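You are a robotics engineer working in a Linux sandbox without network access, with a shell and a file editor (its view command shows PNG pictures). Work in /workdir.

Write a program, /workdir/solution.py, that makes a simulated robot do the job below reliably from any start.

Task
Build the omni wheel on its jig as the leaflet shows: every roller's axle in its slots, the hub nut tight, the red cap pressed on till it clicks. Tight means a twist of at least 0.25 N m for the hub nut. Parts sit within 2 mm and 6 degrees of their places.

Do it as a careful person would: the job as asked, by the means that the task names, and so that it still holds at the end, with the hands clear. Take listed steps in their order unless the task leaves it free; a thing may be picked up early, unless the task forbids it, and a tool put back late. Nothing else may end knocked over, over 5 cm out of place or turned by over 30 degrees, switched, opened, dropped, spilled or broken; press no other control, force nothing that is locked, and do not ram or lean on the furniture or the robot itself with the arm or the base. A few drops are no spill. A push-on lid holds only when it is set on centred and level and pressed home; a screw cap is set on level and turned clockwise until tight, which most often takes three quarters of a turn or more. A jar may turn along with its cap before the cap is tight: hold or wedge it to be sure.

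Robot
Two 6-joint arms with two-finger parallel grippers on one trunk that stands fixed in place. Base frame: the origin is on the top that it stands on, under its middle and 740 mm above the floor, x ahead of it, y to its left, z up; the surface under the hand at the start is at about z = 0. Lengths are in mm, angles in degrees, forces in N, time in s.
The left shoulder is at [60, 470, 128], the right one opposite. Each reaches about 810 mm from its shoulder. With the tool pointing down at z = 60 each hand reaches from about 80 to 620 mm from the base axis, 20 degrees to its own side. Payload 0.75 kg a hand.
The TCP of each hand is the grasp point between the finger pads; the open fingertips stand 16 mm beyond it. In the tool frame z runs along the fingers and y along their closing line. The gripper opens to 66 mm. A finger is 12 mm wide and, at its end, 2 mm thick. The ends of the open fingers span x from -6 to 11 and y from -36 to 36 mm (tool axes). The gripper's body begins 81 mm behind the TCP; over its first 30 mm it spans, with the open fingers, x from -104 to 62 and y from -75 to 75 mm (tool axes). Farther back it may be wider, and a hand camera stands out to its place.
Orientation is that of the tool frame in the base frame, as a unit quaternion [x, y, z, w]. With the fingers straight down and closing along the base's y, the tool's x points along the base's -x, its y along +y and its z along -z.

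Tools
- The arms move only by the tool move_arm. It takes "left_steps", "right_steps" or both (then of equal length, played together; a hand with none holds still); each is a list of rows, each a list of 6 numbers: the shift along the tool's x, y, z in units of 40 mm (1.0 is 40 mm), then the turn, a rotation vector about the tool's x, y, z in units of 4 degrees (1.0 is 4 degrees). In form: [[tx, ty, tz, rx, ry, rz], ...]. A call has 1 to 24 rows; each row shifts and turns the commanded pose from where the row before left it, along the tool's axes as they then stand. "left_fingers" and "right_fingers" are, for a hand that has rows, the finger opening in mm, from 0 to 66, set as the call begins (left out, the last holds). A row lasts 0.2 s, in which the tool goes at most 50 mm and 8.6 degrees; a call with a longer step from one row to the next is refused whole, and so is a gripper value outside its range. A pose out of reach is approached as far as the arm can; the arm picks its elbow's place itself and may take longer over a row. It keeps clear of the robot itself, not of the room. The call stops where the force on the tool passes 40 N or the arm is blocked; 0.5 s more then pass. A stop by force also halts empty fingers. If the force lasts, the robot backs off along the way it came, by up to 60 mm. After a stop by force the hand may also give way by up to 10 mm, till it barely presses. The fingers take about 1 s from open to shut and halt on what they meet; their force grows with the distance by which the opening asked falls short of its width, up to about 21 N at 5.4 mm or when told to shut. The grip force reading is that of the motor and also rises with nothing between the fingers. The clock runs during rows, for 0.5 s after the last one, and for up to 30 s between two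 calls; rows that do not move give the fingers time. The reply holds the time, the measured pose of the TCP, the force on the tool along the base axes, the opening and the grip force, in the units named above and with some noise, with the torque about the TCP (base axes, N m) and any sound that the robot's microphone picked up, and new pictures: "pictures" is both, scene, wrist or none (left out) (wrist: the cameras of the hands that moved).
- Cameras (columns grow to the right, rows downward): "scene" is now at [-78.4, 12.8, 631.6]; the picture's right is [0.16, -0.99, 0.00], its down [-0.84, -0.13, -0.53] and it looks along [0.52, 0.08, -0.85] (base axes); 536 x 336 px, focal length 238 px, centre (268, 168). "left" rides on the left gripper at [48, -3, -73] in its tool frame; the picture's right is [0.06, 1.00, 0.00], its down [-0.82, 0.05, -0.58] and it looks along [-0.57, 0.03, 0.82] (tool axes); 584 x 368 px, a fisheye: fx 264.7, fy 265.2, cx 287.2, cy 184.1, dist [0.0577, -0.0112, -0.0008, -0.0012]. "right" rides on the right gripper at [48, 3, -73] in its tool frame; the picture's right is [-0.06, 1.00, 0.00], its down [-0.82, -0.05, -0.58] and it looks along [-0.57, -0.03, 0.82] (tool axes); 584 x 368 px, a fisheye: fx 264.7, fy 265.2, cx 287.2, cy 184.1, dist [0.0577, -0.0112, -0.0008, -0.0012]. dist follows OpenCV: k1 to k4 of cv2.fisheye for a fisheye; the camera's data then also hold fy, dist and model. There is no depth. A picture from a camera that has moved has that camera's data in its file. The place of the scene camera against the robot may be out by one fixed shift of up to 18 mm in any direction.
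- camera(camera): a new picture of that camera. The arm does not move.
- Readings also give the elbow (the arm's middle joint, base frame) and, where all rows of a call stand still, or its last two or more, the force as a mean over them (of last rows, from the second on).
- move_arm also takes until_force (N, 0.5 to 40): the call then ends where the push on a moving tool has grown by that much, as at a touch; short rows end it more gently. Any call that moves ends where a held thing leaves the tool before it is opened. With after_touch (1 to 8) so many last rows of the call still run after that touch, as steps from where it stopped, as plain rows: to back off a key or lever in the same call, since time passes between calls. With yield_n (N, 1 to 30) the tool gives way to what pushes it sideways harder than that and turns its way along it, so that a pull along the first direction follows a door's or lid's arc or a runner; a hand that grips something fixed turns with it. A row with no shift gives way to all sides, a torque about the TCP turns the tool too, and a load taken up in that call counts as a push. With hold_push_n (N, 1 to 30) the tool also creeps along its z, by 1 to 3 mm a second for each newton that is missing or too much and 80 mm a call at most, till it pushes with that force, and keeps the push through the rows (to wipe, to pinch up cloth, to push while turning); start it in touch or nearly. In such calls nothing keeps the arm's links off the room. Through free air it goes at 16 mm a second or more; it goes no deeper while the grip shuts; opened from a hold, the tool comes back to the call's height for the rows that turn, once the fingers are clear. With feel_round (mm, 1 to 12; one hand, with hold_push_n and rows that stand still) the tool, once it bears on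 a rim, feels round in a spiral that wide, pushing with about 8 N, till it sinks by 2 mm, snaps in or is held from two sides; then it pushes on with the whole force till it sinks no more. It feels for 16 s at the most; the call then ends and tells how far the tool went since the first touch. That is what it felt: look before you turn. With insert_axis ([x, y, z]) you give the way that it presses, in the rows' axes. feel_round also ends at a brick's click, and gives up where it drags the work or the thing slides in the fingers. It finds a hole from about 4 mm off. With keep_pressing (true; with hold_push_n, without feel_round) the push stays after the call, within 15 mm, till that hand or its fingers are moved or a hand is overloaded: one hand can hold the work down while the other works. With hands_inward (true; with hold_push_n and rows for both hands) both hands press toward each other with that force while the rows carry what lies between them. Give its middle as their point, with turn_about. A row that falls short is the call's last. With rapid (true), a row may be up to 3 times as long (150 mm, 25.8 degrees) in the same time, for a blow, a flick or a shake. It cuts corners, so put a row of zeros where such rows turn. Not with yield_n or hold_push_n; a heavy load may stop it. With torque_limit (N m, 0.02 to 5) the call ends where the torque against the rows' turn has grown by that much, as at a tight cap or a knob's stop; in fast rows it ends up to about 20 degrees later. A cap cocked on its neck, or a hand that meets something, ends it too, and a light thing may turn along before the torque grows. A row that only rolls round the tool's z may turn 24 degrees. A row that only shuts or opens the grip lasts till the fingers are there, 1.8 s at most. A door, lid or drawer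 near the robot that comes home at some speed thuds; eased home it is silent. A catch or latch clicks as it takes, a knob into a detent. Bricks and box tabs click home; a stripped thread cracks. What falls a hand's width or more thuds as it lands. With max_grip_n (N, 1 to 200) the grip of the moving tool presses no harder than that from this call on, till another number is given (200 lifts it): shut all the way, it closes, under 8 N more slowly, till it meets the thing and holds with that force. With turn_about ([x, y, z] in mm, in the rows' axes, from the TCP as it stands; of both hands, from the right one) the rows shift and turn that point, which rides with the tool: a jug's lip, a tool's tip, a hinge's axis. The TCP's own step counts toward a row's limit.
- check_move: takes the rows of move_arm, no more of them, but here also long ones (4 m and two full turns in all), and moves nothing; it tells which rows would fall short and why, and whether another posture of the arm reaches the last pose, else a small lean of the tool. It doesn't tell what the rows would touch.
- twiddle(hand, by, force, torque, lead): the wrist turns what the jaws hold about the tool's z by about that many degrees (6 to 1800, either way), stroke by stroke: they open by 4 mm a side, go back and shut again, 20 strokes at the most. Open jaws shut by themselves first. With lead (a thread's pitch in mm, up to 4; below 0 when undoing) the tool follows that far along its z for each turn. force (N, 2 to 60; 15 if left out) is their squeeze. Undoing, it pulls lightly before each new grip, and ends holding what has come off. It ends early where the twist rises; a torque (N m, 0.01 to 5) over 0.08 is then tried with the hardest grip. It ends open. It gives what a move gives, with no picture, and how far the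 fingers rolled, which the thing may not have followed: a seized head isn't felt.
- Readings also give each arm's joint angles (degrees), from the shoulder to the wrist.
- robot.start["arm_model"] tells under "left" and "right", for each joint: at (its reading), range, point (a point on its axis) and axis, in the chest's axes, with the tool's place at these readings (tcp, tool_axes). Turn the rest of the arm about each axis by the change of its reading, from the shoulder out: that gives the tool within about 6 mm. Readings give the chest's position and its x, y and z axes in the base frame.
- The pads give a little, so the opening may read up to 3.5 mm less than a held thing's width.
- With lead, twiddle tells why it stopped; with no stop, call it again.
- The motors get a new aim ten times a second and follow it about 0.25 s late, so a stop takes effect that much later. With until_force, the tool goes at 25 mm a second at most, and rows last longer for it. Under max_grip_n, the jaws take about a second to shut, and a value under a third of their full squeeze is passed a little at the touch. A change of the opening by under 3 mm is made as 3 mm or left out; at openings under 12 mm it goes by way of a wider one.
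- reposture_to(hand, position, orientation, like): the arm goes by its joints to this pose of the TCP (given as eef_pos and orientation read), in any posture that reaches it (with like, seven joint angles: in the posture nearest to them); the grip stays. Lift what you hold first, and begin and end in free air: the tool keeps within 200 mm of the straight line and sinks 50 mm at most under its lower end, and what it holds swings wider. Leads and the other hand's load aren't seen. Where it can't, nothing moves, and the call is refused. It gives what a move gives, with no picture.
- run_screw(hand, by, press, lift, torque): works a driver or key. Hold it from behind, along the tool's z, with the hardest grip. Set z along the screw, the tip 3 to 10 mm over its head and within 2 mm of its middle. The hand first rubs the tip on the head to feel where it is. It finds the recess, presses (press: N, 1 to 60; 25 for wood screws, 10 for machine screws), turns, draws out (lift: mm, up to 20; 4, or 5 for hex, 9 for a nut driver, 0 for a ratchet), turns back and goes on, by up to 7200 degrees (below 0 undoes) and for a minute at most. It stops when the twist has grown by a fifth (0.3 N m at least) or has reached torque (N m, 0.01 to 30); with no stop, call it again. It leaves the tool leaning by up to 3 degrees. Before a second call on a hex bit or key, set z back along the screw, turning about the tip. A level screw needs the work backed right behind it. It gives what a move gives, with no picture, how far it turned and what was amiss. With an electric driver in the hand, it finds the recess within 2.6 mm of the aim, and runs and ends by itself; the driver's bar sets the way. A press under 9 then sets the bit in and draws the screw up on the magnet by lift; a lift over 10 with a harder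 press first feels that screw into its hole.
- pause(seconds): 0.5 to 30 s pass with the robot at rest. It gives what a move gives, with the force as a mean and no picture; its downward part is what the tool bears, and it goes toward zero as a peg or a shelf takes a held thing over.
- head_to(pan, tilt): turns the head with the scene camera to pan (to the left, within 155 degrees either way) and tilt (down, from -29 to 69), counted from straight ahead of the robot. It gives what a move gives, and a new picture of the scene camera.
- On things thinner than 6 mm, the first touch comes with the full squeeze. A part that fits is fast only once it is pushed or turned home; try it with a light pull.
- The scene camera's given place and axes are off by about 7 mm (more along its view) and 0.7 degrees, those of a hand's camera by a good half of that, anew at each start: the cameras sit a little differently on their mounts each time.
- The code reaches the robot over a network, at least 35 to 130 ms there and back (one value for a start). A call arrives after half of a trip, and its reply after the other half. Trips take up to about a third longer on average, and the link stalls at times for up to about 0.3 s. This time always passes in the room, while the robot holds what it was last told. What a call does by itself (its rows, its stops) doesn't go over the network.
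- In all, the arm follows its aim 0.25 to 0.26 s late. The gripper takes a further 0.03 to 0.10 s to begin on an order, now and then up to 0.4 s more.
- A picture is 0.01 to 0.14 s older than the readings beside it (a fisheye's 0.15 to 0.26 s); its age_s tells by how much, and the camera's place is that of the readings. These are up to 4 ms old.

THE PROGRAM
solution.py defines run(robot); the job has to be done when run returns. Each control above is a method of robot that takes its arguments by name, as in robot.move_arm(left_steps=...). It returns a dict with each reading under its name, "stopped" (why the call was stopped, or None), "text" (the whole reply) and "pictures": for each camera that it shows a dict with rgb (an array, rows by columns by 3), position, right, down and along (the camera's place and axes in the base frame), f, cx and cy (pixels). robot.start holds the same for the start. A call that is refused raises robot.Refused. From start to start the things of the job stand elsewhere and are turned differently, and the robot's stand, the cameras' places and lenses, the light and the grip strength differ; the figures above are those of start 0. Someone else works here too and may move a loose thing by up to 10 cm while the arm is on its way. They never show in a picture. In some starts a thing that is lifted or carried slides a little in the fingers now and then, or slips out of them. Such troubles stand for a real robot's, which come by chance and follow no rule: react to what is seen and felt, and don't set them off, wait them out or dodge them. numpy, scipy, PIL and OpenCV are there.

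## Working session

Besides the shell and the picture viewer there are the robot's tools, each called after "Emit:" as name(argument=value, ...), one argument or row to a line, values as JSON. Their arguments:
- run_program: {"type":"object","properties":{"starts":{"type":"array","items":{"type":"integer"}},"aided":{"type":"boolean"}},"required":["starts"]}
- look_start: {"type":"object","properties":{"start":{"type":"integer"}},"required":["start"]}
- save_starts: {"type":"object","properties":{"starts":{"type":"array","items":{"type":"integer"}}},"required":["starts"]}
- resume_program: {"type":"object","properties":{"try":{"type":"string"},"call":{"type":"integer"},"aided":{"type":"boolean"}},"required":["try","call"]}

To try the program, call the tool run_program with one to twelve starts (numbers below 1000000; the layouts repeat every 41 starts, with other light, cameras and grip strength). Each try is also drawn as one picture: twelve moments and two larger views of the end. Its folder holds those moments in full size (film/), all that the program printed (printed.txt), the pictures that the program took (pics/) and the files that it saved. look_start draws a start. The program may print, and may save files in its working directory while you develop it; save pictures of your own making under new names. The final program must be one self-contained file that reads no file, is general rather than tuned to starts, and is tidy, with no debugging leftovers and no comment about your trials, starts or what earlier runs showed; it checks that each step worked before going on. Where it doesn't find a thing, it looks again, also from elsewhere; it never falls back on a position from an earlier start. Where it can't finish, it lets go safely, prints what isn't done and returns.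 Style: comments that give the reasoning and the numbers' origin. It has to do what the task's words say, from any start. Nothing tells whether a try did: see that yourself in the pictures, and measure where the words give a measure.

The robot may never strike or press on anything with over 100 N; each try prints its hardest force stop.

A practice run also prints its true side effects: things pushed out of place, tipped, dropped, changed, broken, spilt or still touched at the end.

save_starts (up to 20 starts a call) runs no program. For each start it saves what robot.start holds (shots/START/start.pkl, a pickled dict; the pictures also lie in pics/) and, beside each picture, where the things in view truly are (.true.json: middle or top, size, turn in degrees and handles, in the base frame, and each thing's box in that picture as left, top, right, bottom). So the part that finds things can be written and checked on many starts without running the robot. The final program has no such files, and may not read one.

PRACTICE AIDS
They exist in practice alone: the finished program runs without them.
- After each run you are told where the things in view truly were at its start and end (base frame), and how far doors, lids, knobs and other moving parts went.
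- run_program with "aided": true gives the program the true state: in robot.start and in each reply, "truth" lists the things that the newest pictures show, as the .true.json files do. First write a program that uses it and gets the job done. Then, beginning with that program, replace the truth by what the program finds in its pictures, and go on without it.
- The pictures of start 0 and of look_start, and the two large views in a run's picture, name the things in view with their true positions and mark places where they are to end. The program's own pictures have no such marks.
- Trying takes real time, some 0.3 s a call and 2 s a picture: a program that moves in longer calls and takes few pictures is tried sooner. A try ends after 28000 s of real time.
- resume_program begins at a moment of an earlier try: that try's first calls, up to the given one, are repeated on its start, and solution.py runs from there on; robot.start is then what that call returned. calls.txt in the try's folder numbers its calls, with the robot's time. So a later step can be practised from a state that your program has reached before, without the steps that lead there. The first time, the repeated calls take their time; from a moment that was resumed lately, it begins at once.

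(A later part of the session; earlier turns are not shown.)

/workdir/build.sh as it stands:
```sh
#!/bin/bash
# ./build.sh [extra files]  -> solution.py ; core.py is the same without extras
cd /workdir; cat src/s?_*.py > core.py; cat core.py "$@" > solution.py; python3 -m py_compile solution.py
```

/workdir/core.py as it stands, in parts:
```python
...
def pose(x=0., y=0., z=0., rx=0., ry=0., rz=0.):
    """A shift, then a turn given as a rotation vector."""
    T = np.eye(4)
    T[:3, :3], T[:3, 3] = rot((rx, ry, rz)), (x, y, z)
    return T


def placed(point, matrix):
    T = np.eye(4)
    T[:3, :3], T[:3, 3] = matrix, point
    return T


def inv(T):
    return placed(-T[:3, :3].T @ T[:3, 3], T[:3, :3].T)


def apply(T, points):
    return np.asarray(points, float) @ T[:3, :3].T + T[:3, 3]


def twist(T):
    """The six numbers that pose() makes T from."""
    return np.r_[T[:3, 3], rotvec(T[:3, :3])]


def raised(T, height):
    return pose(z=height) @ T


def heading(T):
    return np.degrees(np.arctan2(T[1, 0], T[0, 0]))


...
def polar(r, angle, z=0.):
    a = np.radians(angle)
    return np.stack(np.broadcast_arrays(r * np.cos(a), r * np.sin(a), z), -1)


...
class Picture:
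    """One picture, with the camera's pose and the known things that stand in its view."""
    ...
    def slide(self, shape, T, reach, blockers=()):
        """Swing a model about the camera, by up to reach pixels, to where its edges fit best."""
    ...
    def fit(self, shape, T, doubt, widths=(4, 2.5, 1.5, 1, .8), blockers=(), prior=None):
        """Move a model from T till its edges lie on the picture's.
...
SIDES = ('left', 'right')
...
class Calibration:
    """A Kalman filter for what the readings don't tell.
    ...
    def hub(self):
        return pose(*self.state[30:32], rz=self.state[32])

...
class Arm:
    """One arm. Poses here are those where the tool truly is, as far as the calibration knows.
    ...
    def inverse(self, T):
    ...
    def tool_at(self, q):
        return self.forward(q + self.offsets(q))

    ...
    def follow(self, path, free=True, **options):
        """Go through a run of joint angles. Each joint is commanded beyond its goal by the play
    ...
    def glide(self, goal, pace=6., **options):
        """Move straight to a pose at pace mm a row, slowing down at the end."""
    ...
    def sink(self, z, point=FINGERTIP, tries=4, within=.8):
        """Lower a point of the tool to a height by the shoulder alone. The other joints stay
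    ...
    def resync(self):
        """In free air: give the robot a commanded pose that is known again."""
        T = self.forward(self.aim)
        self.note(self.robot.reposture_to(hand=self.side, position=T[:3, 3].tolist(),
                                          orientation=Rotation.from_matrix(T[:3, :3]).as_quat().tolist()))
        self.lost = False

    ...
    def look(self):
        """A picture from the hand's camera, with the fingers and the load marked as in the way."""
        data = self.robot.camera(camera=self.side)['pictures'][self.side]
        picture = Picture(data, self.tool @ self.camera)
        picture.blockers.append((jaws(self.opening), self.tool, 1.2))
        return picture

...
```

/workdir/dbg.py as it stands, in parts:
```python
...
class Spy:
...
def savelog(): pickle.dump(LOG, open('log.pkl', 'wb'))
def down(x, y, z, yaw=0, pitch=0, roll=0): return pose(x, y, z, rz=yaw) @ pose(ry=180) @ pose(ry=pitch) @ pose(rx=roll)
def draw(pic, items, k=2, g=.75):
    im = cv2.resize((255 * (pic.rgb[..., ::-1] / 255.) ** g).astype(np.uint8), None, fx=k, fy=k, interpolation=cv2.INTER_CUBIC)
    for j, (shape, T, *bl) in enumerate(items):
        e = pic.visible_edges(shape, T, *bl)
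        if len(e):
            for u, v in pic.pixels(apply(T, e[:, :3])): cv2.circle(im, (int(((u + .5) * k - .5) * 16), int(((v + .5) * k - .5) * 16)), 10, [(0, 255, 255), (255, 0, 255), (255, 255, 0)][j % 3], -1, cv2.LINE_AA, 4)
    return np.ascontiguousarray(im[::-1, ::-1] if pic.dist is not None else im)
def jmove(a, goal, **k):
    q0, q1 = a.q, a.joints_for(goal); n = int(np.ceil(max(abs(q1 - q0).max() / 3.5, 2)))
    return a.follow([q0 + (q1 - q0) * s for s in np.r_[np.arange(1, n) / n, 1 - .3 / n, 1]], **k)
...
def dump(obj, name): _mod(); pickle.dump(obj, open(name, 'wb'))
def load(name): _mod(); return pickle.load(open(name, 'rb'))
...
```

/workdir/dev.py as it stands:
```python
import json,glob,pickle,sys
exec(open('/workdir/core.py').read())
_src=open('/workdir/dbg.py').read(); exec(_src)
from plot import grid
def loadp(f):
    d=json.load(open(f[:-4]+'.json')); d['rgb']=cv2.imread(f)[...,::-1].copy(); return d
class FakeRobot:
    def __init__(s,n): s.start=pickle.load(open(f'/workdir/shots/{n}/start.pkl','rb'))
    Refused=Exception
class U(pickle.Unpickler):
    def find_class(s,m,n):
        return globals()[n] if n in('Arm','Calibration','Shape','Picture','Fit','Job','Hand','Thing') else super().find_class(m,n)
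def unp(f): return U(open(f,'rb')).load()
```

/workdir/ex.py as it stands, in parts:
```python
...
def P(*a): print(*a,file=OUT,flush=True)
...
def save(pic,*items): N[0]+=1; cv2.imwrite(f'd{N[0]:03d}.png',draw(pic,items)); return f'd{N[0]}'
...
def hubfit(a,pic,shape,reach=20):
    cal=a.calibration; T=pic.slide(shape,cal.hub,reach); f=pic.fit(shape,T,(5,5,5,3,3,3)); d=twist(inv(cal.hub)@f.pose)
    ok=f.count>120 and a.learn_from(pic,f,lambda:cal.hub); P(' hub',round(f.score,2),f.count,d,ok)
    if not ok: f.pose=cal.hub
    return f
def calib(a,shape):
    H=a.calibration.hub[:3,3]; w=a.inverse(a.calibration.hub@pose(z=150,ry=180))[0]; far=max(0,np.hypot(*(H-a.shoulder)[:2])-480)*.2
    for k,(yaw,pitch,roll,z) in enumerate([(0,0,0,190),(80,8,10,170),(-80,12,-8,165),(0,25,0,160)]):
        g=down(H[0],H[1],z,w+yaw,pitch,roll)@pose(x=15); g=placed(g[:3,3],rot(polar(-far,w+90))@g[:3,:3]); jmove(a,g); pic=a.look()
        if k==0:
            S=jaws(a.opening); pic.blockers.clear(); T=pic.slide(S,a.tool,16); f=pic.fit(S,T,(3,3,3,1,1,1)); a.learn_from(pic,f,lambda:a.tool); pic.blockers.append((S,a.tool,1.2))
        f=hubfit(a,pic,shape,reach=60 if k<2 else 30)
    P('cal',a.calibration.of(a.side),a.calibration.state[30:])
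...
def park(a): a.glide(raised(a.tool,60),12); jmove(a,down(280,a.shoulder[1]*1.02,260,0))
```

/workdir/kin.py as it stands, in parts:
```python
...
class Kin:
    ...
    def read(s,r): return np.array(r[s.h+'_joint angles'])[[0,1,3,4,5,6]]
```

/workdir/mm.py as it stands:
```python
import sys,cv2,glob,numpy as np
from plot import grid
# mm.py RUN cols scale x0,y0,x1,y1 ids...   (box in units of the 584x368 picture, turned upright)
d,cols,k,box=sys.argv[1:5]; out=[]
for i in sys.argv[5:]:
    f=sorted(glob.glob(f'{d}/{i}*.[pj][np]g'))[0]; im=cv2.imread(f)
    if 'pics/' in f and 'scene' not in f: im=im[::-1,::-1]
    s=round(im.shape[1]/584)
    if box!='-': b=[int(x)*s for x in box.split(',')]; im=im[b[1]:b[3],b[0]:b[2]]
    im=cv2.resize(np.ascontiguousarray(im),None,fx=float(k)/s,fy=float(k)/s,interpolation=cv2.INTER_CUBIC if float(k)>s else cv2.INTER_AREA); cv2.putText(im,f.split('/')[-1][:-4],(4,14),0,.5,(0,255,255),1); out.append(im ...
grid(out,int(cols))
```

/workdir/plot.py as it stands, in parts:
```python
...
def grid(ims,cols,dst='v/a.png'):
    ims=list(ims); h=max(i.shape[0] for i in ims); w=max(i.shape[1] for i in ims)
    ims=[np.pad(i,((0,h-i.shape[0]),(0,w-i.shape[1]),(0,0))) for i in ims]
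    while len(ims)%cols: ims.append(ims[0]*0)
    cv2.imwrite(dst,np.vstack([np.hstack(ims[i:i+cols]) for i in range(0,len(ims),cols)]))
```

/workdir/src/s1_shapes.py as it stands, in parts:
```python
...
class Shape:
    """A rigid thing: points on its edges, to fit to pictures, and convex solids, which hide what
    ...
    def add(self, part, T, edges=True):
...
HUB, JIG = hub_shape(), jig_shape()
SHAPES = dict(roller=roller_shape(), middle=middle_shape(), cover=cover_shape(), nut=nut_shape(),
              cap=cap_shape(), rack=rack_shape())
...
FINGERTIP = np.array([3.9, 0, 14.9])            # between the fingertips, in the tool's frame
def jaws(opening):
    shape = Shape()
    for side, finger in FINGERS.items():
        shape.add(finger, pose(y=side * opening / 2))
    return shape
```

```bash
cd /workdir && cat > e12.py <<'EOF'
def run(robot):
  try:
    robot=Spy(robot); cal=Calibration(); A={s:Arm(robot,s,cal) for s in SIDES}
    truth={t['name']:t for t in robot.truth}; hub=truth['hub plate']; cal.state[30:]=hub['centre'][0]+2,hub['centre'][1],180
    for s,m in(('left',1),('right',-1)): jmove(A[s],down(280,m*480,260,0)); A[s].resync()
    wheel=Shape().add(HUB,pose()).add(JIG,pose(),False)
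    for s in SIDES[::-1]:
        a=A[s]; calib(a,wheel)
        # touch the jig plate's corner region / table near the hub, hub in view
        H=cal.hub[:3,3]; others=np.array([t['centre'][:2] for t in robot.start['truth'] if t['name'] not in('hub plate',)])
        best=max(range(120,241,5),key=lambda t:min(60,np.linalg.norm(others-(H+polar(125,t))[:2],axis=1).min())-abs(t-180)*.05); p=H+polar(125,best)
        g=down(p[0],p[1],15+14.9,best+180); jmove(a,raised(g,140),fingers=10); a.glide(g,12); pic=a.look(); hubfit(a,pic,wheel,8)
        S=jaws(a.opening); pic.blockers.clear(); f=pic.fit(S,a.tool,(3,3,3,1,1,1)); P('fingers',f.score,twist(inv(a.tool)@f.pose),save(pic,(S,a.tool)))
        for z in (9,6,4,2,0,-2,-4):
            a.sink(z,tries=1); P(s,z,apply(a.tool,FINGERTIP)[2].round(2),a.reply[s+'_force'])
        a.follow([a.q+(0,.5,0,0,0,0)],free=False); P('press',apply(a.tool,FINGERTIP)[2].round(2),a.reply[s+'_force']); pic=a.look(); f=pic.fit(wheel,cal.hub,(5,5,5,3,3,3)); P('tip by hub',apply(inv(f.pose)@a.tool,FINGERTIP)[2],f.count,np.sqrt(np.diag(f.spread)))
        a.glide(raised(a.tool,100),10); park(a)
    L,R=A['left'],A['right']; views=[]
    for k,yaw in enumerate((-60,30,-150,-15)):
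        jmove(L,down(200,130,170,yaw),fingers=44)
        if k==0: jmove(R,pose(200,-110,200,rz=90)@pose(ry=180-40)@pose(rz=0))
        pic=R.look(); views.append((pic,L.tool,L.opening)); save(pic,(jaws(L.opening),L.tool))
    dump(views,'views.pkl')
  finally: savelog()
EOF
./build.sh dbg.py ex.py e12.py
```

```text
(no output)
```

Emit:
run_program(
  starts=[0,1],
  aided=true,
)

```text
start 0: the program ran to its end; ended at 172 s after 71 calls; force stops 0; side effects: none; picture: runs/019_start0/film.png
truly, at the start (base frame, mm): rubber roller middle [140.0, 326.0, 12.0], turned -132.0 degrees; rubber roller middle [132.0, -23.0, 12.0], turned 171.0 degrees; rubber roller middle [180.0, 188.0, 12.0], turned -50.0 degrees; rubber roller middle [126.0, 107.0, 12.0], turned 104.0 degrees; rubber roller middle [456.0, 156.0, 12.0], turned -92.0 degrees; rubber roller middle [445.0, 42.0, 12.0], turned -78.0 degrees; rubber roller middle [259.0, 2.0, 12.0], turned 170.0 degrees; rubber roller middle [386.0, -205.0, 12.0], turned 171.0 degrees; rubber roller middle [405.0, 187.0, 12.0], turned 119.0 degrees; rubber roller middle [387.0, 67.0, 12.0], turned 96.0 degrees; middle plate middle [465.0, 496.0, 18.0], turned -142.0 degrees; cover plate middle [201.0, -244.0, 9.0], turned -140.0 degrees; hub nut middle [516.0, -193.0, 6.0], turned -17.0 degrees; thread cap middle [292.0, 201.0, 7.0], turned -89.0 degrees; hub plate middle [298.0, 100.0, 66.0], turned -90.0 degrees; roller rack middle [340.0, -70.0, 10.0], turned -90.0 degrees
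truly, at the end (base frame, mm): rubber roller middle [140.0, 326.0, 12.0], turned -132.0 degrees; rubber roller middle [132.0, -23.0, 12.0], turned 171.0 degrees; rubber roller middle [180.0, 188.0, 12.0], turned -50.0 degrees; rubber roller middle [126.0, 107.0, 12.0], turned 104.0 degrees; rubber roller middle [456.0, 156.0, 12.0], turned -92.0 degrees; rubber roller middle [445.0, 42.0, 12.0], turned -78.0 degrees; rubber roller middle [259.0, 2.0, 12.0], turned 170.0 degrees; rubber roller middle [386.0, -205.0, 12.0], turned 171.0 degrees; rubber roller middle [405.0, 187.0, 12.0], turned 119.0 degrees; rubber roller middle [387.0, 67.0, 12.0], turned 96.0 degrees; middle plate middle [465.0, 496.0, 18.0], turned -142.0 degrees; cover plate middle [201.0, -244.0, 9.0], turned -140.0 degrees; hub nut middle [516.0, -193.0, 6.0], turned -17.0 degrees; hub plate middle [298.0, 100.0, 66.0], turned -90.0 degrees; roller rack middle [340.0, -70.0, 10.0], turned -90.0 degrees; roller rack middle [340.0, 270.0, 10.0], turned -90.0 degrees

start 1: the program ran to its end; ended at 175 s after 70 calls; force stops 0; side effects: none; picture: runs/019_start1/film.png
truly, at the start (base frame, mm): rubber roller middle [134.0, 135.0, 12.0], turned -8.0 degrees; rubber roller middle [353.0, 98.0, 12.0], turned -161.0 degrees; rubber roller middle [22.0, 279.0, 12.0], turned 9.0 degrees; rubber roller middle [363.0, 184.0, 12.0], turned -171.0 degrees; rubber roller middle [476.0, 435.0, 12.0], turned 104.0 degrees; rubber roller middle [227.0, -8.0, 12.0], turned 171.0 degrees; rubber roller middle [101.0, 51.0, 12.0], turned 52.0 degrees; rubber roller middle [93.0, -128.0, 12.0], turned -44.0 degrees; rubber roller middle [407.0, -222.0, 12.0], turned -178.0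 degrees; rubber roller middle [334.0, -179.0, 12.0], turned 86.0 degrees; middle plate middle [331.0, 410.0, 18.0], turned -22.0 degrees; cover plate middle [211.0, -319.0, 9.0], turned 100.0 degrees; hub nut middle [379.0, 36.0, 6.0], turned 88.0 degrees; thread cap middle [236.0, 192.0, 7.0], turned 26.0 degrees; roller rack middle [290.0, -70.0, 10.0], turned -90.0 degrees; hub plate middle [248.0, 100.0, 66.0], turned -90.0 degrees
truly, at the end (base frame, mm): rubber roller middle [134.0, 135.0, 12.0], turned -8.0 degrees; rubber roller middle [353.0, 98.0, 12.0], turned -161.0 degrees; rubber roller middle [22.0, 279.0, 12.0], turned 9.0 degrees; rubber roller middle [363.0, 184.0, 12.0], turned -171.0 degrees; rubber roller middle [476.0, 435.0, 12.0], turned 104.0 degrees; rubber roller middle [227.0, -8.0, 12.0], turned 171.0 degrees; rubber roller middle [101.0, 51.0, 12.0], turned 52.0 degrees; rubber roller middle [93.0, -128.0, 12.0], turned -44.0 degrees; rubber roller middle [334.0, -179.0, 12.0], turned 86.0 degrees; middle plate middle [331.0, 410.0, 18.0], turned -22.0 degrees; cover plate middle [211.0, -319.0, 9.0], turned 100.0 degrees; hub nut middle [379.0, 36.0, 6.0], turned 88.0 degrees; hub plate middle [248.0, 100.0, 66.0], turned -90.0 degrees; roller rack middle [290.0, -70.0, 10.0], turned -90.0 degrees; roller rack middle [290.0, 270.0, 10.0], turned -90.0 degrees; leaflet middle [556.0, 47.0, 133.0], turned -91.0 degrees
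```

```bash
cd /workdir && for d in runs/019* runs/020*; do echo $d; grep -v '^ hub' $d/out.txt | cut -c1-200; done
```

```text
runs/019_start0
cal [ 0.08  0.31 -0.54 -0.54  2.07 -3.2   0.17 -0.25 -0.23  4.09  0.75  4.07 -0.44  0.04 -0.47] [295.91 101.08 179.91]
fingers 0.7485855221748352 [ 0.82  0.28 -1.63  0.28 -0.33  0.07] d1
right 9 9.65 [-1.1, -5.2, -0.6]
right 6 7.11 [1.1, 4.4, 0.1]
right 4 5.93 [-0.5, 2.6, -1.4]
right 2 3.16 [0.1, 5.3, 0.1]
right 0 4.63 [-0.4, -9.6, -1.0]
right -2 2.26 [-1.1, -8.3, -1.5]
right -4 2.07 [-0.5, -5.3, -0.4]
press 1.85 [0.3, 2.6, 14.0]
tip by hub 0.610953377711752 41 [2.69 0.84 1.33 1.6  0.74 0.76]
cal [ 0.03 -0.28  0.09  0.17  1.11 -1.63  0.04  0.04  0.12 -0.93  1.68 -3.63  0.26 -0.17  0.04] [296.06 100.68 179.93]
fingers 0.7730556726455688 [ 1.56 -0.22 -2.64 -0.62 -0.21 -0.56] d2
left 9 12.77 [0.2, 0.7, 0.1]
left 6 6.64 [0.1, -1.1, -1.4]
left 4 4.15 [1.2, -2.5, -0.6]
left 2 4.07 [0.4, 0.3, -0.1]
left 0 3.15 [0.5, 0.8, 0.2]
left -2 3.05 [0.5, -1.7, 6.3]
left -4 3.05 [0.3, -2.8, 10.2]
press 2.95 [-1.4, 2.6, 18.5]
tip by hub 1.5376578547205444 53 [2.04 2.18 1.32 1.35 1.17 1.38]
runs/019_start1
cal [ 0.04  0.44 -0.67 -1.6   2.07 -4.37 -0.05 -0.17 -0.19 -0.    0.65 -3.58  0.04 -0.1   0.21] [251.79  97.67 179.66]
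fingers 0.7451027035713196 [ 1.16  0.33 -1.7   0.25 -0.27 -0.05] d1
right 9 10.86 [-0.2, 1.1, -0.7]
right 6 7.99 [-0.1, -0.6, -0.4]
right 4 3.19 [0.8, -0.1, -0.9]
right 2 3.19 [-0.4, 0.2, -1.4]
right 0 3.19 [0.6, 1.9, -0.1]
right -2 3.19 [-0.4, -0.7, 1.0]
right -4 3.09 [0.5, -0.3, 5.4]
press 3.09 [-3.1, -10.0, 14.7]
tip by hub 1.8047292531892527 58 [2.74 2.04 1.63 1.   1.35 0.87]
cal [ 0.33 -0.82 -0.88 -1.01  1.77 -1.39  0.21 -0.2   0.97  0.31  2.29  2.16  0.52 -0.77  0.17] [250.12  98.95 179.8 ]
fingers 0.7938424944877625 [ 0.14  1.16  2.02 -0.34 -0.25  0.53] d2
left 9 11.47 [-0.9, 5.9, -1.3]
left 6 10.88 [1.2, -2.8, 4.2]
left 4 10.89 [-0.6, -1.4, 8.3]
left 2 10.89 [-0.5, 0.3, 8.2]
left 0 10.9 [-0.1, -1.8, 13.9]
left -2 10.91 [1.1, 0.7, 14.4]
left -4 10.92 [0.0, -0.9, 16.9]
press 10.92 [-2.4, 12.6, 26.3]
tip by hub 8.31335925222973 52 [1.97 2.27 1.65 1.87 1.74 1.52]
runs/020*grep: runs/020*/out.txt: No such file or directory
```

```bash
cd /workdir && rm -f v/a.png; python3 mm.py runs/019_start1 2 1.1 - d002 d003 d004 d005 d006
```

```text
(no output)
```

View /workdir/v/a.png

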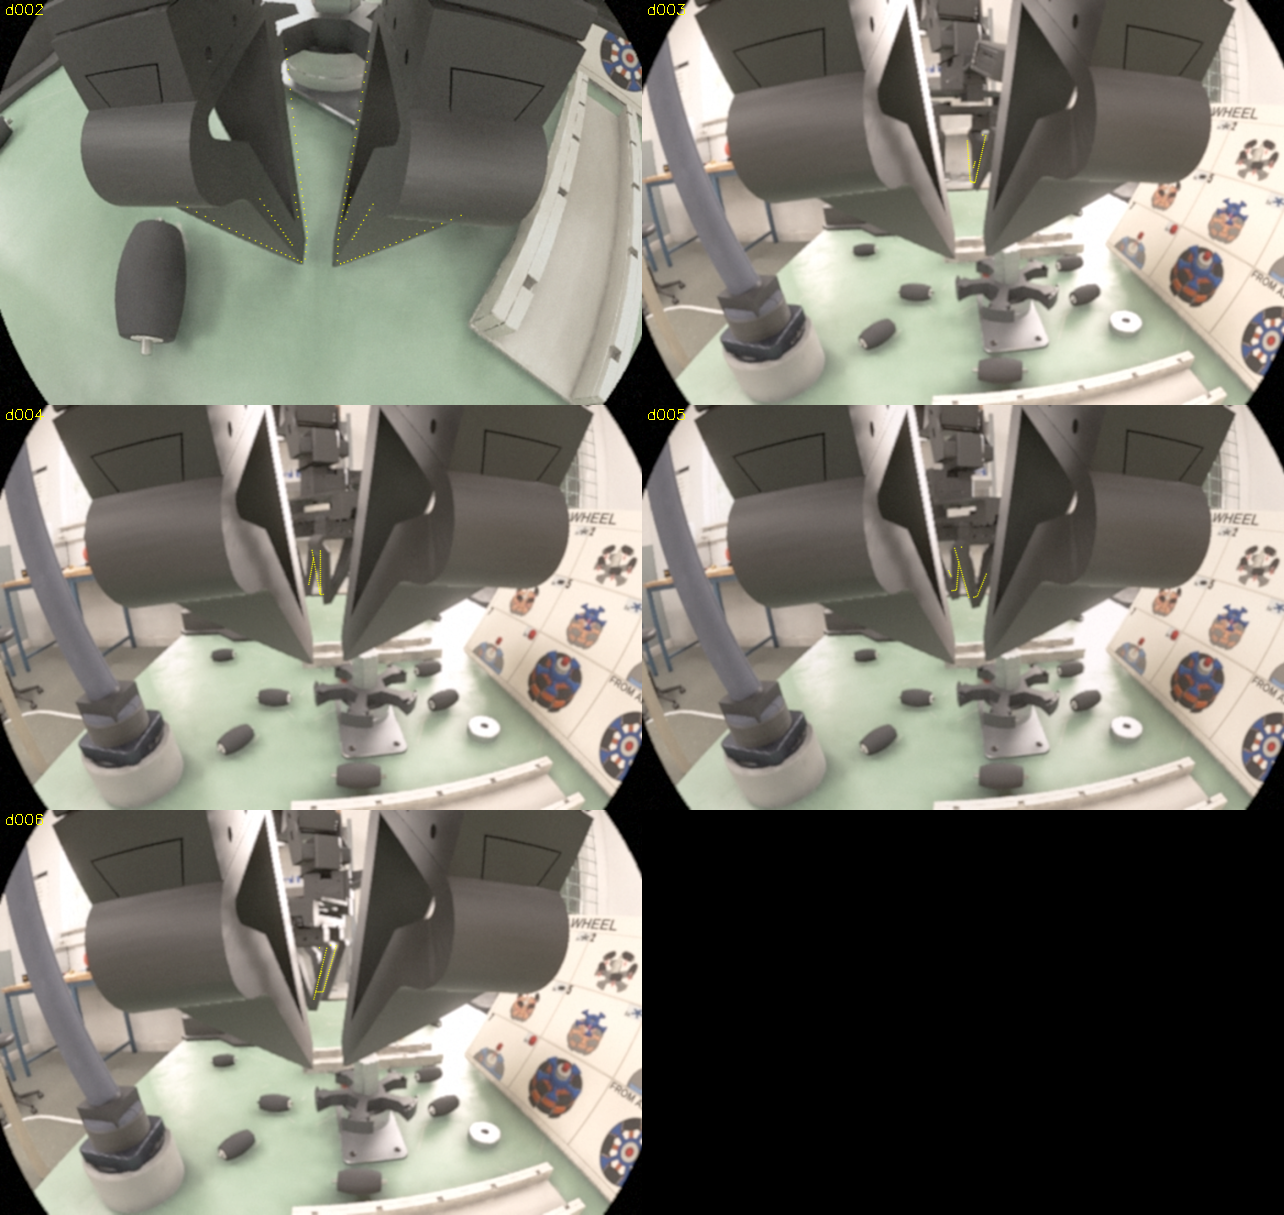

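```bash
cd /workdir && grep -E '^ hub|^cal' runs/019_start1/out.txt runs/019_start0/out.txt | cut -d: -f2- | cut -c1-200; ls runs/019_start1/pics | grep png | tr '\n' ' '
```

```text
 hub 0.76 506 [  8.68 -11.51   1.91  -2.69  -2.55  -4.25] True
 hub 0.82 465 [ 3.   -1.8   1.6  -0.49 -0.65  0.35] True
 hub 0.8 444 [ 0.36  0.3  -0.85 -0.2  -0.2   0.15] True
 hub 0.79 625 [-0.8  -2.28  1.06  0.3  -0.04  0.03] True
cal [ 0.04  0.44 -0.67 -1.6   2.07 -4.37 -0.05 -0.17 -0.19 -0.    0.65 -3.58  0.04 -0.1   0.21] [251.79  97.67 179.66]
 hub 0.8 127 [-1.29 -1.32  1.36  0.22  0.26 -0.31] True
 hub 0.82 563 [ -8.37  -0.22 -11.01  -0.3    1.31  -1.95] True
 hub 0.84 522 [ 3.36 -3.49 -0.73 -0.23  0.01 -0.23] True
 hub 0.81 534 [ 0.72  4.33 -0.09  0.22 -0.28  0.68] True
 hub 0.86 547 [ 2.93 -3.19  0.88  0.47 -0.64 -0.07] True
cal [ 0.33 -0.82 -0.88 -1.01  1.77 -1.39  0.21 -0.2   0.97  0.31  2.29  2.16  0.52 -0.77  0.17] [250.12  98.95 179.8 ]
 hub 0.73 84 [-1.45 -0.24  1.12  0.17  0.16 -0.25] False
 hub 0.84 383 [  6.75 -11.6    2.6   -2.31  -1.31  -2.81] True
 hub 0.8 464 [ 1.82 -1.77  1.85 -0.31 -0.22  0.13] True
 hub 0.82 439 [-0.25 -0.57 -0.52 -0.3   0.04  0.11] True
 hub 0.81 622 [-2.26 -3.36  1.9  -0.05  0.17 -0.18] True
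cal [ 0.08  0.31 -0.54 -0.54  2.07 -3.2   0.17 -0.25 -0.23  4.09  0.75  4.07 -0.44  0.04 -0.47] [295.91 101.08 179.91]
 hub 0.84 95 [-0.47 -0.09  1.08  0.07  0.03  0.06] False
 hub 0.8 579 [-3.47  9.01 -1.14  1.02  0.58 -1.6 ] True
 hub 0.82 526 [-0.34 -0.92  0.48 -0.05 -0.03 -0.1 ] True
 hub 0.79 541 [ 0.16 -0.04  0.05 -0.05  0.01  0.08] True
 hub 0.8 547 [ 1.14 -0.87  0.65 -0.12 -0.32  0.02] True
cal [ 0.03 -0.28  0.09  0.17  1.11 -1.63  0.04  0.04  0.12 -0.93  1.68 -3.63  0.26 -0.17  0.04] [296.06 100.68 179.93]
 hub 0.88 100 [-1.59  0.71  1.19  0.35  0.12  0.07] False
000_left.png 000_right.png 000_scene.png 009_right.png 012_right.png 016_right.png 019_right.png 023_right.png 033_right.png 042_left.png 045_left.png 049_left.png 053_left.png 059_left.png 070_left.png 080_right.png 083_right.png 088_right.png 092_right.png 
```

```bash
cd /workdir && cat > t.py <<'EOF'
exec(open('dev.py').read())
for run in('019_start1','019_start0'):
    L=unp(f'runs/{run}/log.pkl')
    for i,(n,k,r) in enumerate(L):
        if n=='camera':
            s=k['camera']; T=placed(r[s+'_eef_pos'],Rotation.from_quat(r[s+'_orientation']).as_matrix())
            if T[2,3]<40: print(run,i,s,T[:3,3],heading(T),r[s+'_force'],r[s+'_wrist_torque'],r[s+'_joint angles'],r[s+'_elbow'])
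EOF
python3 t.py; ls runs/019_start1/film; rm -f v/a.png; python3 mm.py runs/019_start1 2 1.1 - pics/059 pics/070
```

```text
00_0s.png
01_16s.png
02_28s.png
03_45s.png
04_59s.png
05_73s.png
06_94s.png
07_107s.png
08_120s.png
09_135s.png
10_158s.png
11_175s.pngTraceback (most recent call last):
  File "/workdir/t.py", line 6, in <module>
    s=k['camera']; T=placed(r[s+'_eef_pos'],Rotation.from_quat(r[s+'_orientation']).as_matrix())
                            ~^^^^^^^^^^^^^^
KeyError: 'right_eef_pos'
```

View /workdir/runs/019_start1/film.png

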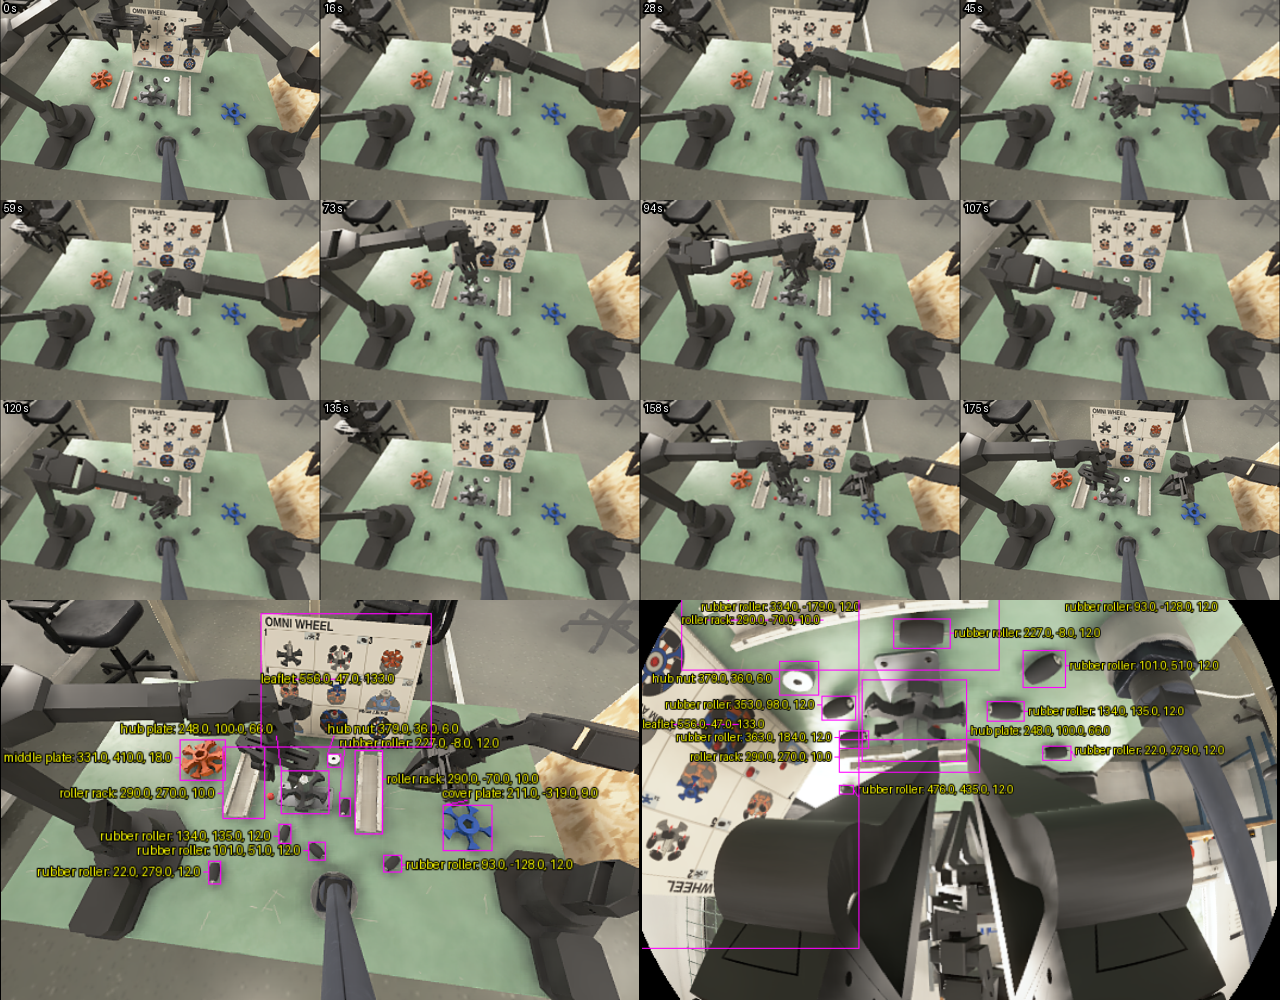

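```bash
cd /workdir && cat > t.py <<'EOF'
exec(open('dev.py').read())
for run in('019_start1','019_start0'):
    L=unp(f'runs/{run}/log.pkl')
    for i,(n,k,r) in enumerate(L):
        if n=='camera':
            s=k['camera']; r=L[i-1][2]
            if s+'_eef_pos' not in r: continue
            T=placed(r[s+'_eef_pos'],Rotation.from_quat(r[s+'_orientation']).as_matrix())
            if T[2,3]<40: print(run,i,s,T[:3,3],round(heading(T)),r[s+'_force'],r[s+'_wrist_torque'],r[s+'_joint angles'],r[s+'_elbow'])
EOF
python3 t.py; python3 - <<'EOF'
import json,glob
for f in sorted(glob.glob('/workdir/shots/*/pics/*.true.json')):
    d=json.load(open(f))['things']; h=[t['centre'] for t in d if t['name']=='hub plate']
    for t in d:
        if t['name']=='leaflet': print(f[15:30],t,h)
EOF
```

```text
019_start1 17 right [153.5  21.6  30.7] -145 [0.2, 1.4, -0.5] [-0.01, -0.03, 0.0] [78.6, 33.8, 0.0, 78.5, 1.7, 65.9, 42.7] [103.0, -258.1, 344.0]
019_start1 26 right [153.7  19.   17.9] -145 [-3.1, -10.0, 14.7] [0.05, 0.02, 0.03] [78.6, 35.3, 0.0, 78.5, 1.6, 65.8, 43.0] [103.9, -252.0, 339.0]
019_start1 44 left [154.9  19.9  21.2] -142 [-1.4, 0.1, -0.3] [-0.07, -0.05, 0.01] [78.4, 28.4, 0.0, 89.9, -0.9, 61.4, 116.4] [99.0, 279.1, 363.0]
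019_start1 53 left [155.4  20.5  15.6] -142 [-2.4, 12.6, 26.3] [-0.04, 0.07, 0.06] [78.3, 29.6, 0.0, 89.1, -0.7, 62.3, 116.1] [100.0, 274.1, 359.8]
019_start0 17 right [175.4  73.9  32. ] -168 [-1.3, -4.1, -1.3] [0.15, -0.06, 0.0] [77.9, 45.6, 0.0, 56.6, 0.5, 75.9, 66.1] [114.0, -220.0, 294.9]
019_start0 26 right [172.4  73.   17.2] -168 [0.3, 2.6, 14.0] [-0.09, 0.01, 0.03] [78.2, 47.7, 0.0, 55.5, 0.4, 76.5, 66.3] [113.9, -213.9, 286.0]
019_start0 45 left [175.   63.4  29. ] -167 [0.0, -3.9, 0.5] [0.06, -0.02, -0.08] [74.1, 21.1, 0.0, 100.6, 0.2, 57.2, 87.3] [105.0, 313.1, 386.0]
019_start0 54 left [174.9  67.2  16.5] -166 [-1.4, 2.6, 18.5] [0.03, 0.05, -0.02] [74.0, 22.6, 0.0, 100.9, 0.2, 56.9, 87.4] [107.1, 306.0, 382.0]
```

```bash
cd /workdir && cat > t.py <<'EOF'
exec(open('dev.py').read())
cal=Calibration(); cal.state[:15]=[0.33,-0.82,-0.88,-1.01,1.77,-1.39,0.21,-0.2,0.97,0.31,2.29,2.16,0.52,-0.77,0.17]; cal.state[15:30]=[0.04,0.44,-0.67,-1.6,2.07,-4.37,-0.05,-0.17,-0.19,0,0.65,-3.58,0.04,-0.1,0.21]; cal.state[30:]=[250.12,98.95,179.8]
R=SHAPES['roller']; ims=[]
for s,n in(('right',23),('right',33),('left',59),('left',70)):
    a=Arm(FakeRobot(1),s,cal); d=loadp(f'runs/019_start1/pics/{n:03d}_{s}.png'); pic=Picture(d); q=a.inverse(pic.given@inv(a.mount)); T=a.tool_at(q); pic.camera=T@a.camera; pic.blockers.append((jaws(10),T,1.2))
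    X=pose(101,51,12,rz=52); f=pic.fit(R,pic.slide(R,X,20),(9,9,9,.1,3,3)); print(s,n,apply(T,FINGERTIP),f.score,twist(f.pose),np.sqrt(np.diag(f.spread)))
    ims.append(draw(pic,[(R,f.pose),(jaws(10),T),(HUB,cal.hub)],1.2))
grid(ims,2)
EOF
rm -f v/a.png; python3 t.py
```

```text
right 23 [154.82  15.18  16.05] 0.8580791354179382 [101.95  49.85  15.15  -0.24   0.47  51.78] [0.16 0.25 0.44 0.1  0.84 0.59]
right 33 [155.02  11.96   3.53] 0.8933713436126709 [102.25  49.65  15.39  -0.12   0.24  51.68] [0.16 0.28 0.42 0.1  0.68 0.53]
left 59 [151.81  16.29  16.22] 0.8871564865112305 [101.72  50.56  13.7   -0.23   0.48  51.72] [0.15 0.26 0.41 0.1  0.73 0.54]
left 70 [151.87  16.7   10.89] 0.9329928755760193 [101.64  50.4   13.92  -0.14   0.37  51.81] [0.15 0.26 0.38 0.1  0.68 0.54]
```

View /workdir/v/a.png

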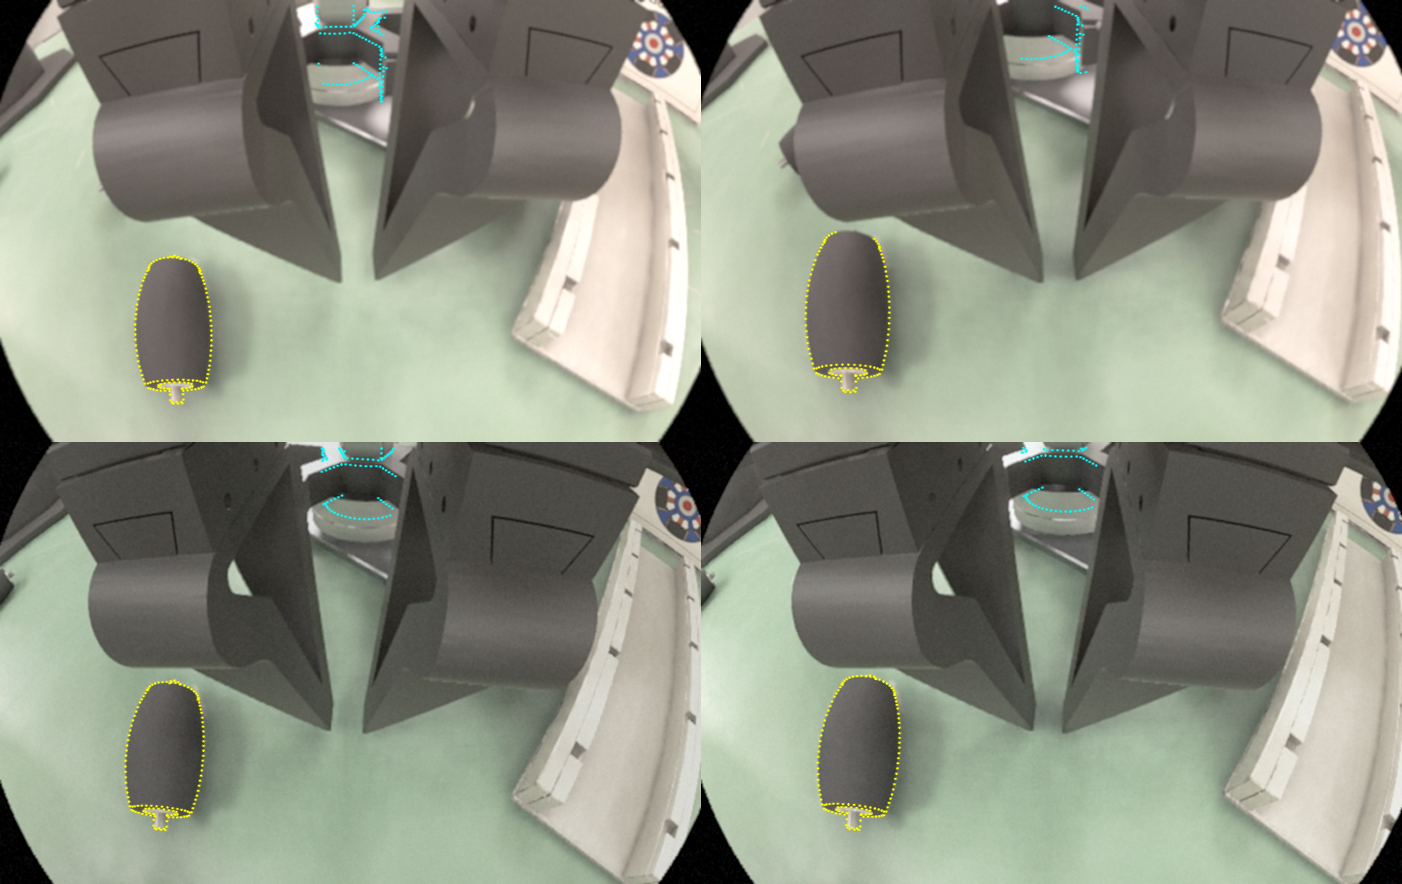

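```bash
cd /workdir && cat > t.py <<'EOF'
exec(open('dev.py').read())
cal=Calibration()
for n in (0,1):
  for s in SIDES:
    a=Arm(FakeRobot(n),s,cal); d=FakeRobot(n).start['pictures'][s]; print(n,s,twist(a.mount),d['f'],d['fy'],d['cx'],d['cy'],d['dist'],a.links,a.opening)
    pic=Picture(d); S=jaws(a.opening); T=pic.slide(S,a.tool,16); f=pic.fit(S,T,(3,3,3,1,1,1)); print('   ',f.score,twist(inv(a.tool)@f.pose),np.sqrt(np.diag(f.spread)))
    f=pic.fit(S,f.pose,(30,30,30,10,10,10)); print('   ',f.score,twist(inv(a.tool)@f.pose),np.sqrt(np.diag(f.spread)), apply(inv(a.tool)@f.pose,FINGERTIP)-FINGERTIP)
EOF
python3 t.py; rm -f v/a.png; python3 mm.py runs/019_start1 2 5 230,195,350,275 pics/023 pics/033 pics/059 pics/070
```

```text
0 left [ 47.63  -2.56 -72.13 -28.17 -26.54  83.53] 264.7 265.2 287.2 184.1 [ 0.06 -0.01 -0.   -0.  ] [305.93 299.96 199.71] 65.9
    0.8568663597106934 [-0.83  1.27  3.85 -0.23 -0.26 -0.24] [0.13 0.12 0.35 0.3  0.26 0.24]
    0.8565225005149841 [-0.85  1.28  3.91 -0.16 -0.28 -0.19] [0.14 0.13 0.35 0.32 0.27 0.25] [-0.92  1.31  3.93]
0 right [ 48.13   1.82 -73.04 -26.87 -28.57  90.16] 264.7 265.2 287.2 184.1 [ 0.06 -0.01 -0.   -0.  ] [305.89 299.97 199.82] 65.9
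    0.8880233764648438 [ 3.81 -3.68 -2.55  0.05  0.52  0.69] [0.12 0.12 0.33 0.29 0.23 0.22]
    0.8861944079399109 [ 3.8  -3.72 -2.67 -0.21  0.4   0.52] [0.12 0.12 0.33 0.3  0.23 0.23] [ 3.91 -3.63 -2.7 ]
1 left [ 47.83  -3.02 -72.34 -28.05 -26.41  83.7 ] 264.7 265.2 287.2 184.1 [ 0.06 -0.01 -0.   -0.  ] [305.93 300.02 199.72] 66.1
    0.7649074196815491 [ 3.01 -1.25 -1.53 -0.36 -0.14 -0.86] [0.13 0.13 0.36 0.33 0.26 0.22]
    0.7695276141166687 [ 2.96 -1.27 -1.55 -0.55 -0.34 -0.98] [0.13 0.13 0.36 0.35 0.27 0.23] [ 2.87 -1.2  -1.53]
1 right [ 47.94   3.77 -72.96 -26.78 -28.56  90.19] 264.7 265.2 287.2 184.1 [ 0.06 -0.01 -0.   -0.  ] [305.83 300.08 199.72] 66.1
    0.811918318271637 [-1.42  0.36  3.47  0.07  0.   -0.29] [0.14 0.13 0.36 0.31 0.27 0.24]
    0.8071779012680054 [-1.43  0.36  3.54  0.12  0.04 -0.26] [0.14 0.13 0.37 0.33 0.28 0.26] [-1.42  0.31  3.54]
```

View /workdir/v/a.png

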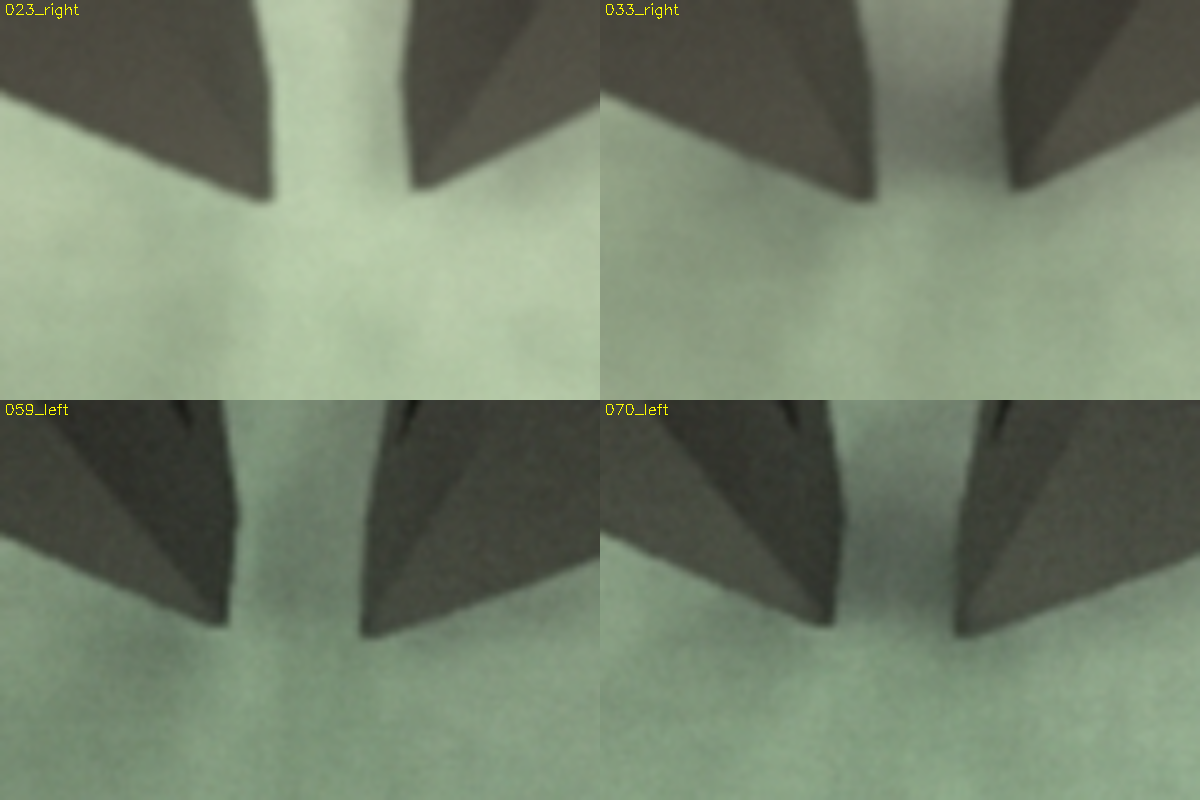

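```bash
cd /workdir && cat > t.py <<'EOF'
exec(open('dev.py').read())
cal=Calibration(); rows=[]
for n in range(0,60):
  for s in SIDES:
    r=FakeRobot(n); a=Arm(r,s,cal); d=r.start['pictures'][s]
    pic=Picture(d); S=jaws(a.opening); T=pic.slide(S,a.tool,16); f=pic.fit(S,T,(3,3,3,1,1,1)); c=twist(inv(a.mount)@inv(inv(a.tool)@f.pose)@a.mount)
    rows.append([n,s=='right',d['f'],d['cx'],a.opening,f.score,*c,*twist(a.mount)])
rows=np.array(rows,float); print(rows[:12]); print(rows.std(0)); print(rows[::2].mean(0)); print(rows[1::2].mean(0)); print(np.unique(rows[:,2]))
ims=[]
for n in (0,1):
  for s in SIDES: ims.append(np.ascontiguousarray((255*(FakeRobot(n).start['pictures'][s]['rgb'][::-1,::-1,::-1]/255)**.6).astype(np.uint8)))
grid(ims,2)
EOF
rm -f v/a.png; python3 t.py
```

```text
[[  0.     0.   264.7  287.2   65.9    0.86  -0.72   1.9   -3.65   0.27  -0.32   0.07  47.63  -2.56 -72.13 -28.17 -26.54  83.53]
 [  0.     1.   264.7  287.2   65.9    0.89   3.26   0.69   4.1   -0.52   0.47  -0.52  48.13   1.82 -73.04 -26.87 -28.57  90.16]
 [  1.     0.   264.7  287.2   66.1    0.76   2.17   1.89   3.05   0.16  -0.78   0.51  47.83  -3.02 -72.34 -28.05 -26.41  83.7 ]
 [  1.     1.   264.7  287.2   66.1    0.81  -0.29   0.85  -3.64   0.    -0.11   0.28  47.94   3.77 -72.96 -26.78 -28.56  90.19]
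 [  2.     0.   264.7  287.2   65.9    0.88  -2.74  -0.1    3.69  -0.02  -0.03  -0.13  47.07  -2.98 -71.66 -28.1  -26.29  83.62]
 [  2.     1.   264.7  287.2   65.9    0.89   1.57   4.85  -2.56  -0.71   0.25   0.63  47.64   1.77 -72.94 -26.82 -28.45  90.12]
 [  3.     0.   264.7  287.2   65.9    0.85   0.6    0.26   6.13   0.18  -0.27  -0.25  47.47  -2.57 -72.15 -28.14 -26.44  83.58]
 [  3.     1.   264.7  287.2   65.9    0.68  -0.29  -1.5    0.63   0.37  -0.15   0.36  46.88   2.51 -72.95 -26.93 -28.48  90.17]
 [  4.     0.   264.7  287.2   66.1    0.94  -1.13   0.41  -2.44   0.64  -0.03  -0.28  47.89  -2.62 -71.83 -28.2  -26.43  83.7 ]
 [  4.     1.   264.7  287.2   66.1    0.67   2.13  -3.27   1.18   0.29  -1.15   1.45  47.13   3.77 -72.76 -26.98 -28.59  90.26]
 [  5.     0.   264.7  287.2   66.1    0.75   0.59   0.44  -4.8   -0.54   0.31   0.41  47.63  -3.16 -71.84 -28.1  -26.31  83.52]
 [  5.     1.   264.7  287.2   66.1    0.87   4.85   3.65  -3.2   -0.03   0.87  -0.3   48.39   2.02 -73.04 -26.83 -28.37  90.07]]
[17.32  0.5   0.    0.    0.08  0.1   1.98  2.5   2.85  0.5   0.57  0.44  0.55  2.91  0.51  0.62  1.06  3.3 ]
[ 29.5    0.   264.7  287.2   65.99   0.82  -0.01   0.56  -0.79  -0.04   0.07   0.04  47.73  -2.91 -72.01 -28.1  -26.43  83.62]
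[ 29.5    1.   264.7  287.2   65.99   0.82   0.25   0.66  -0.88  -0.03   0.08   0.11  47.72   2.81 -72.91 -26.87 -28.54  90.21]
[264.7]
```

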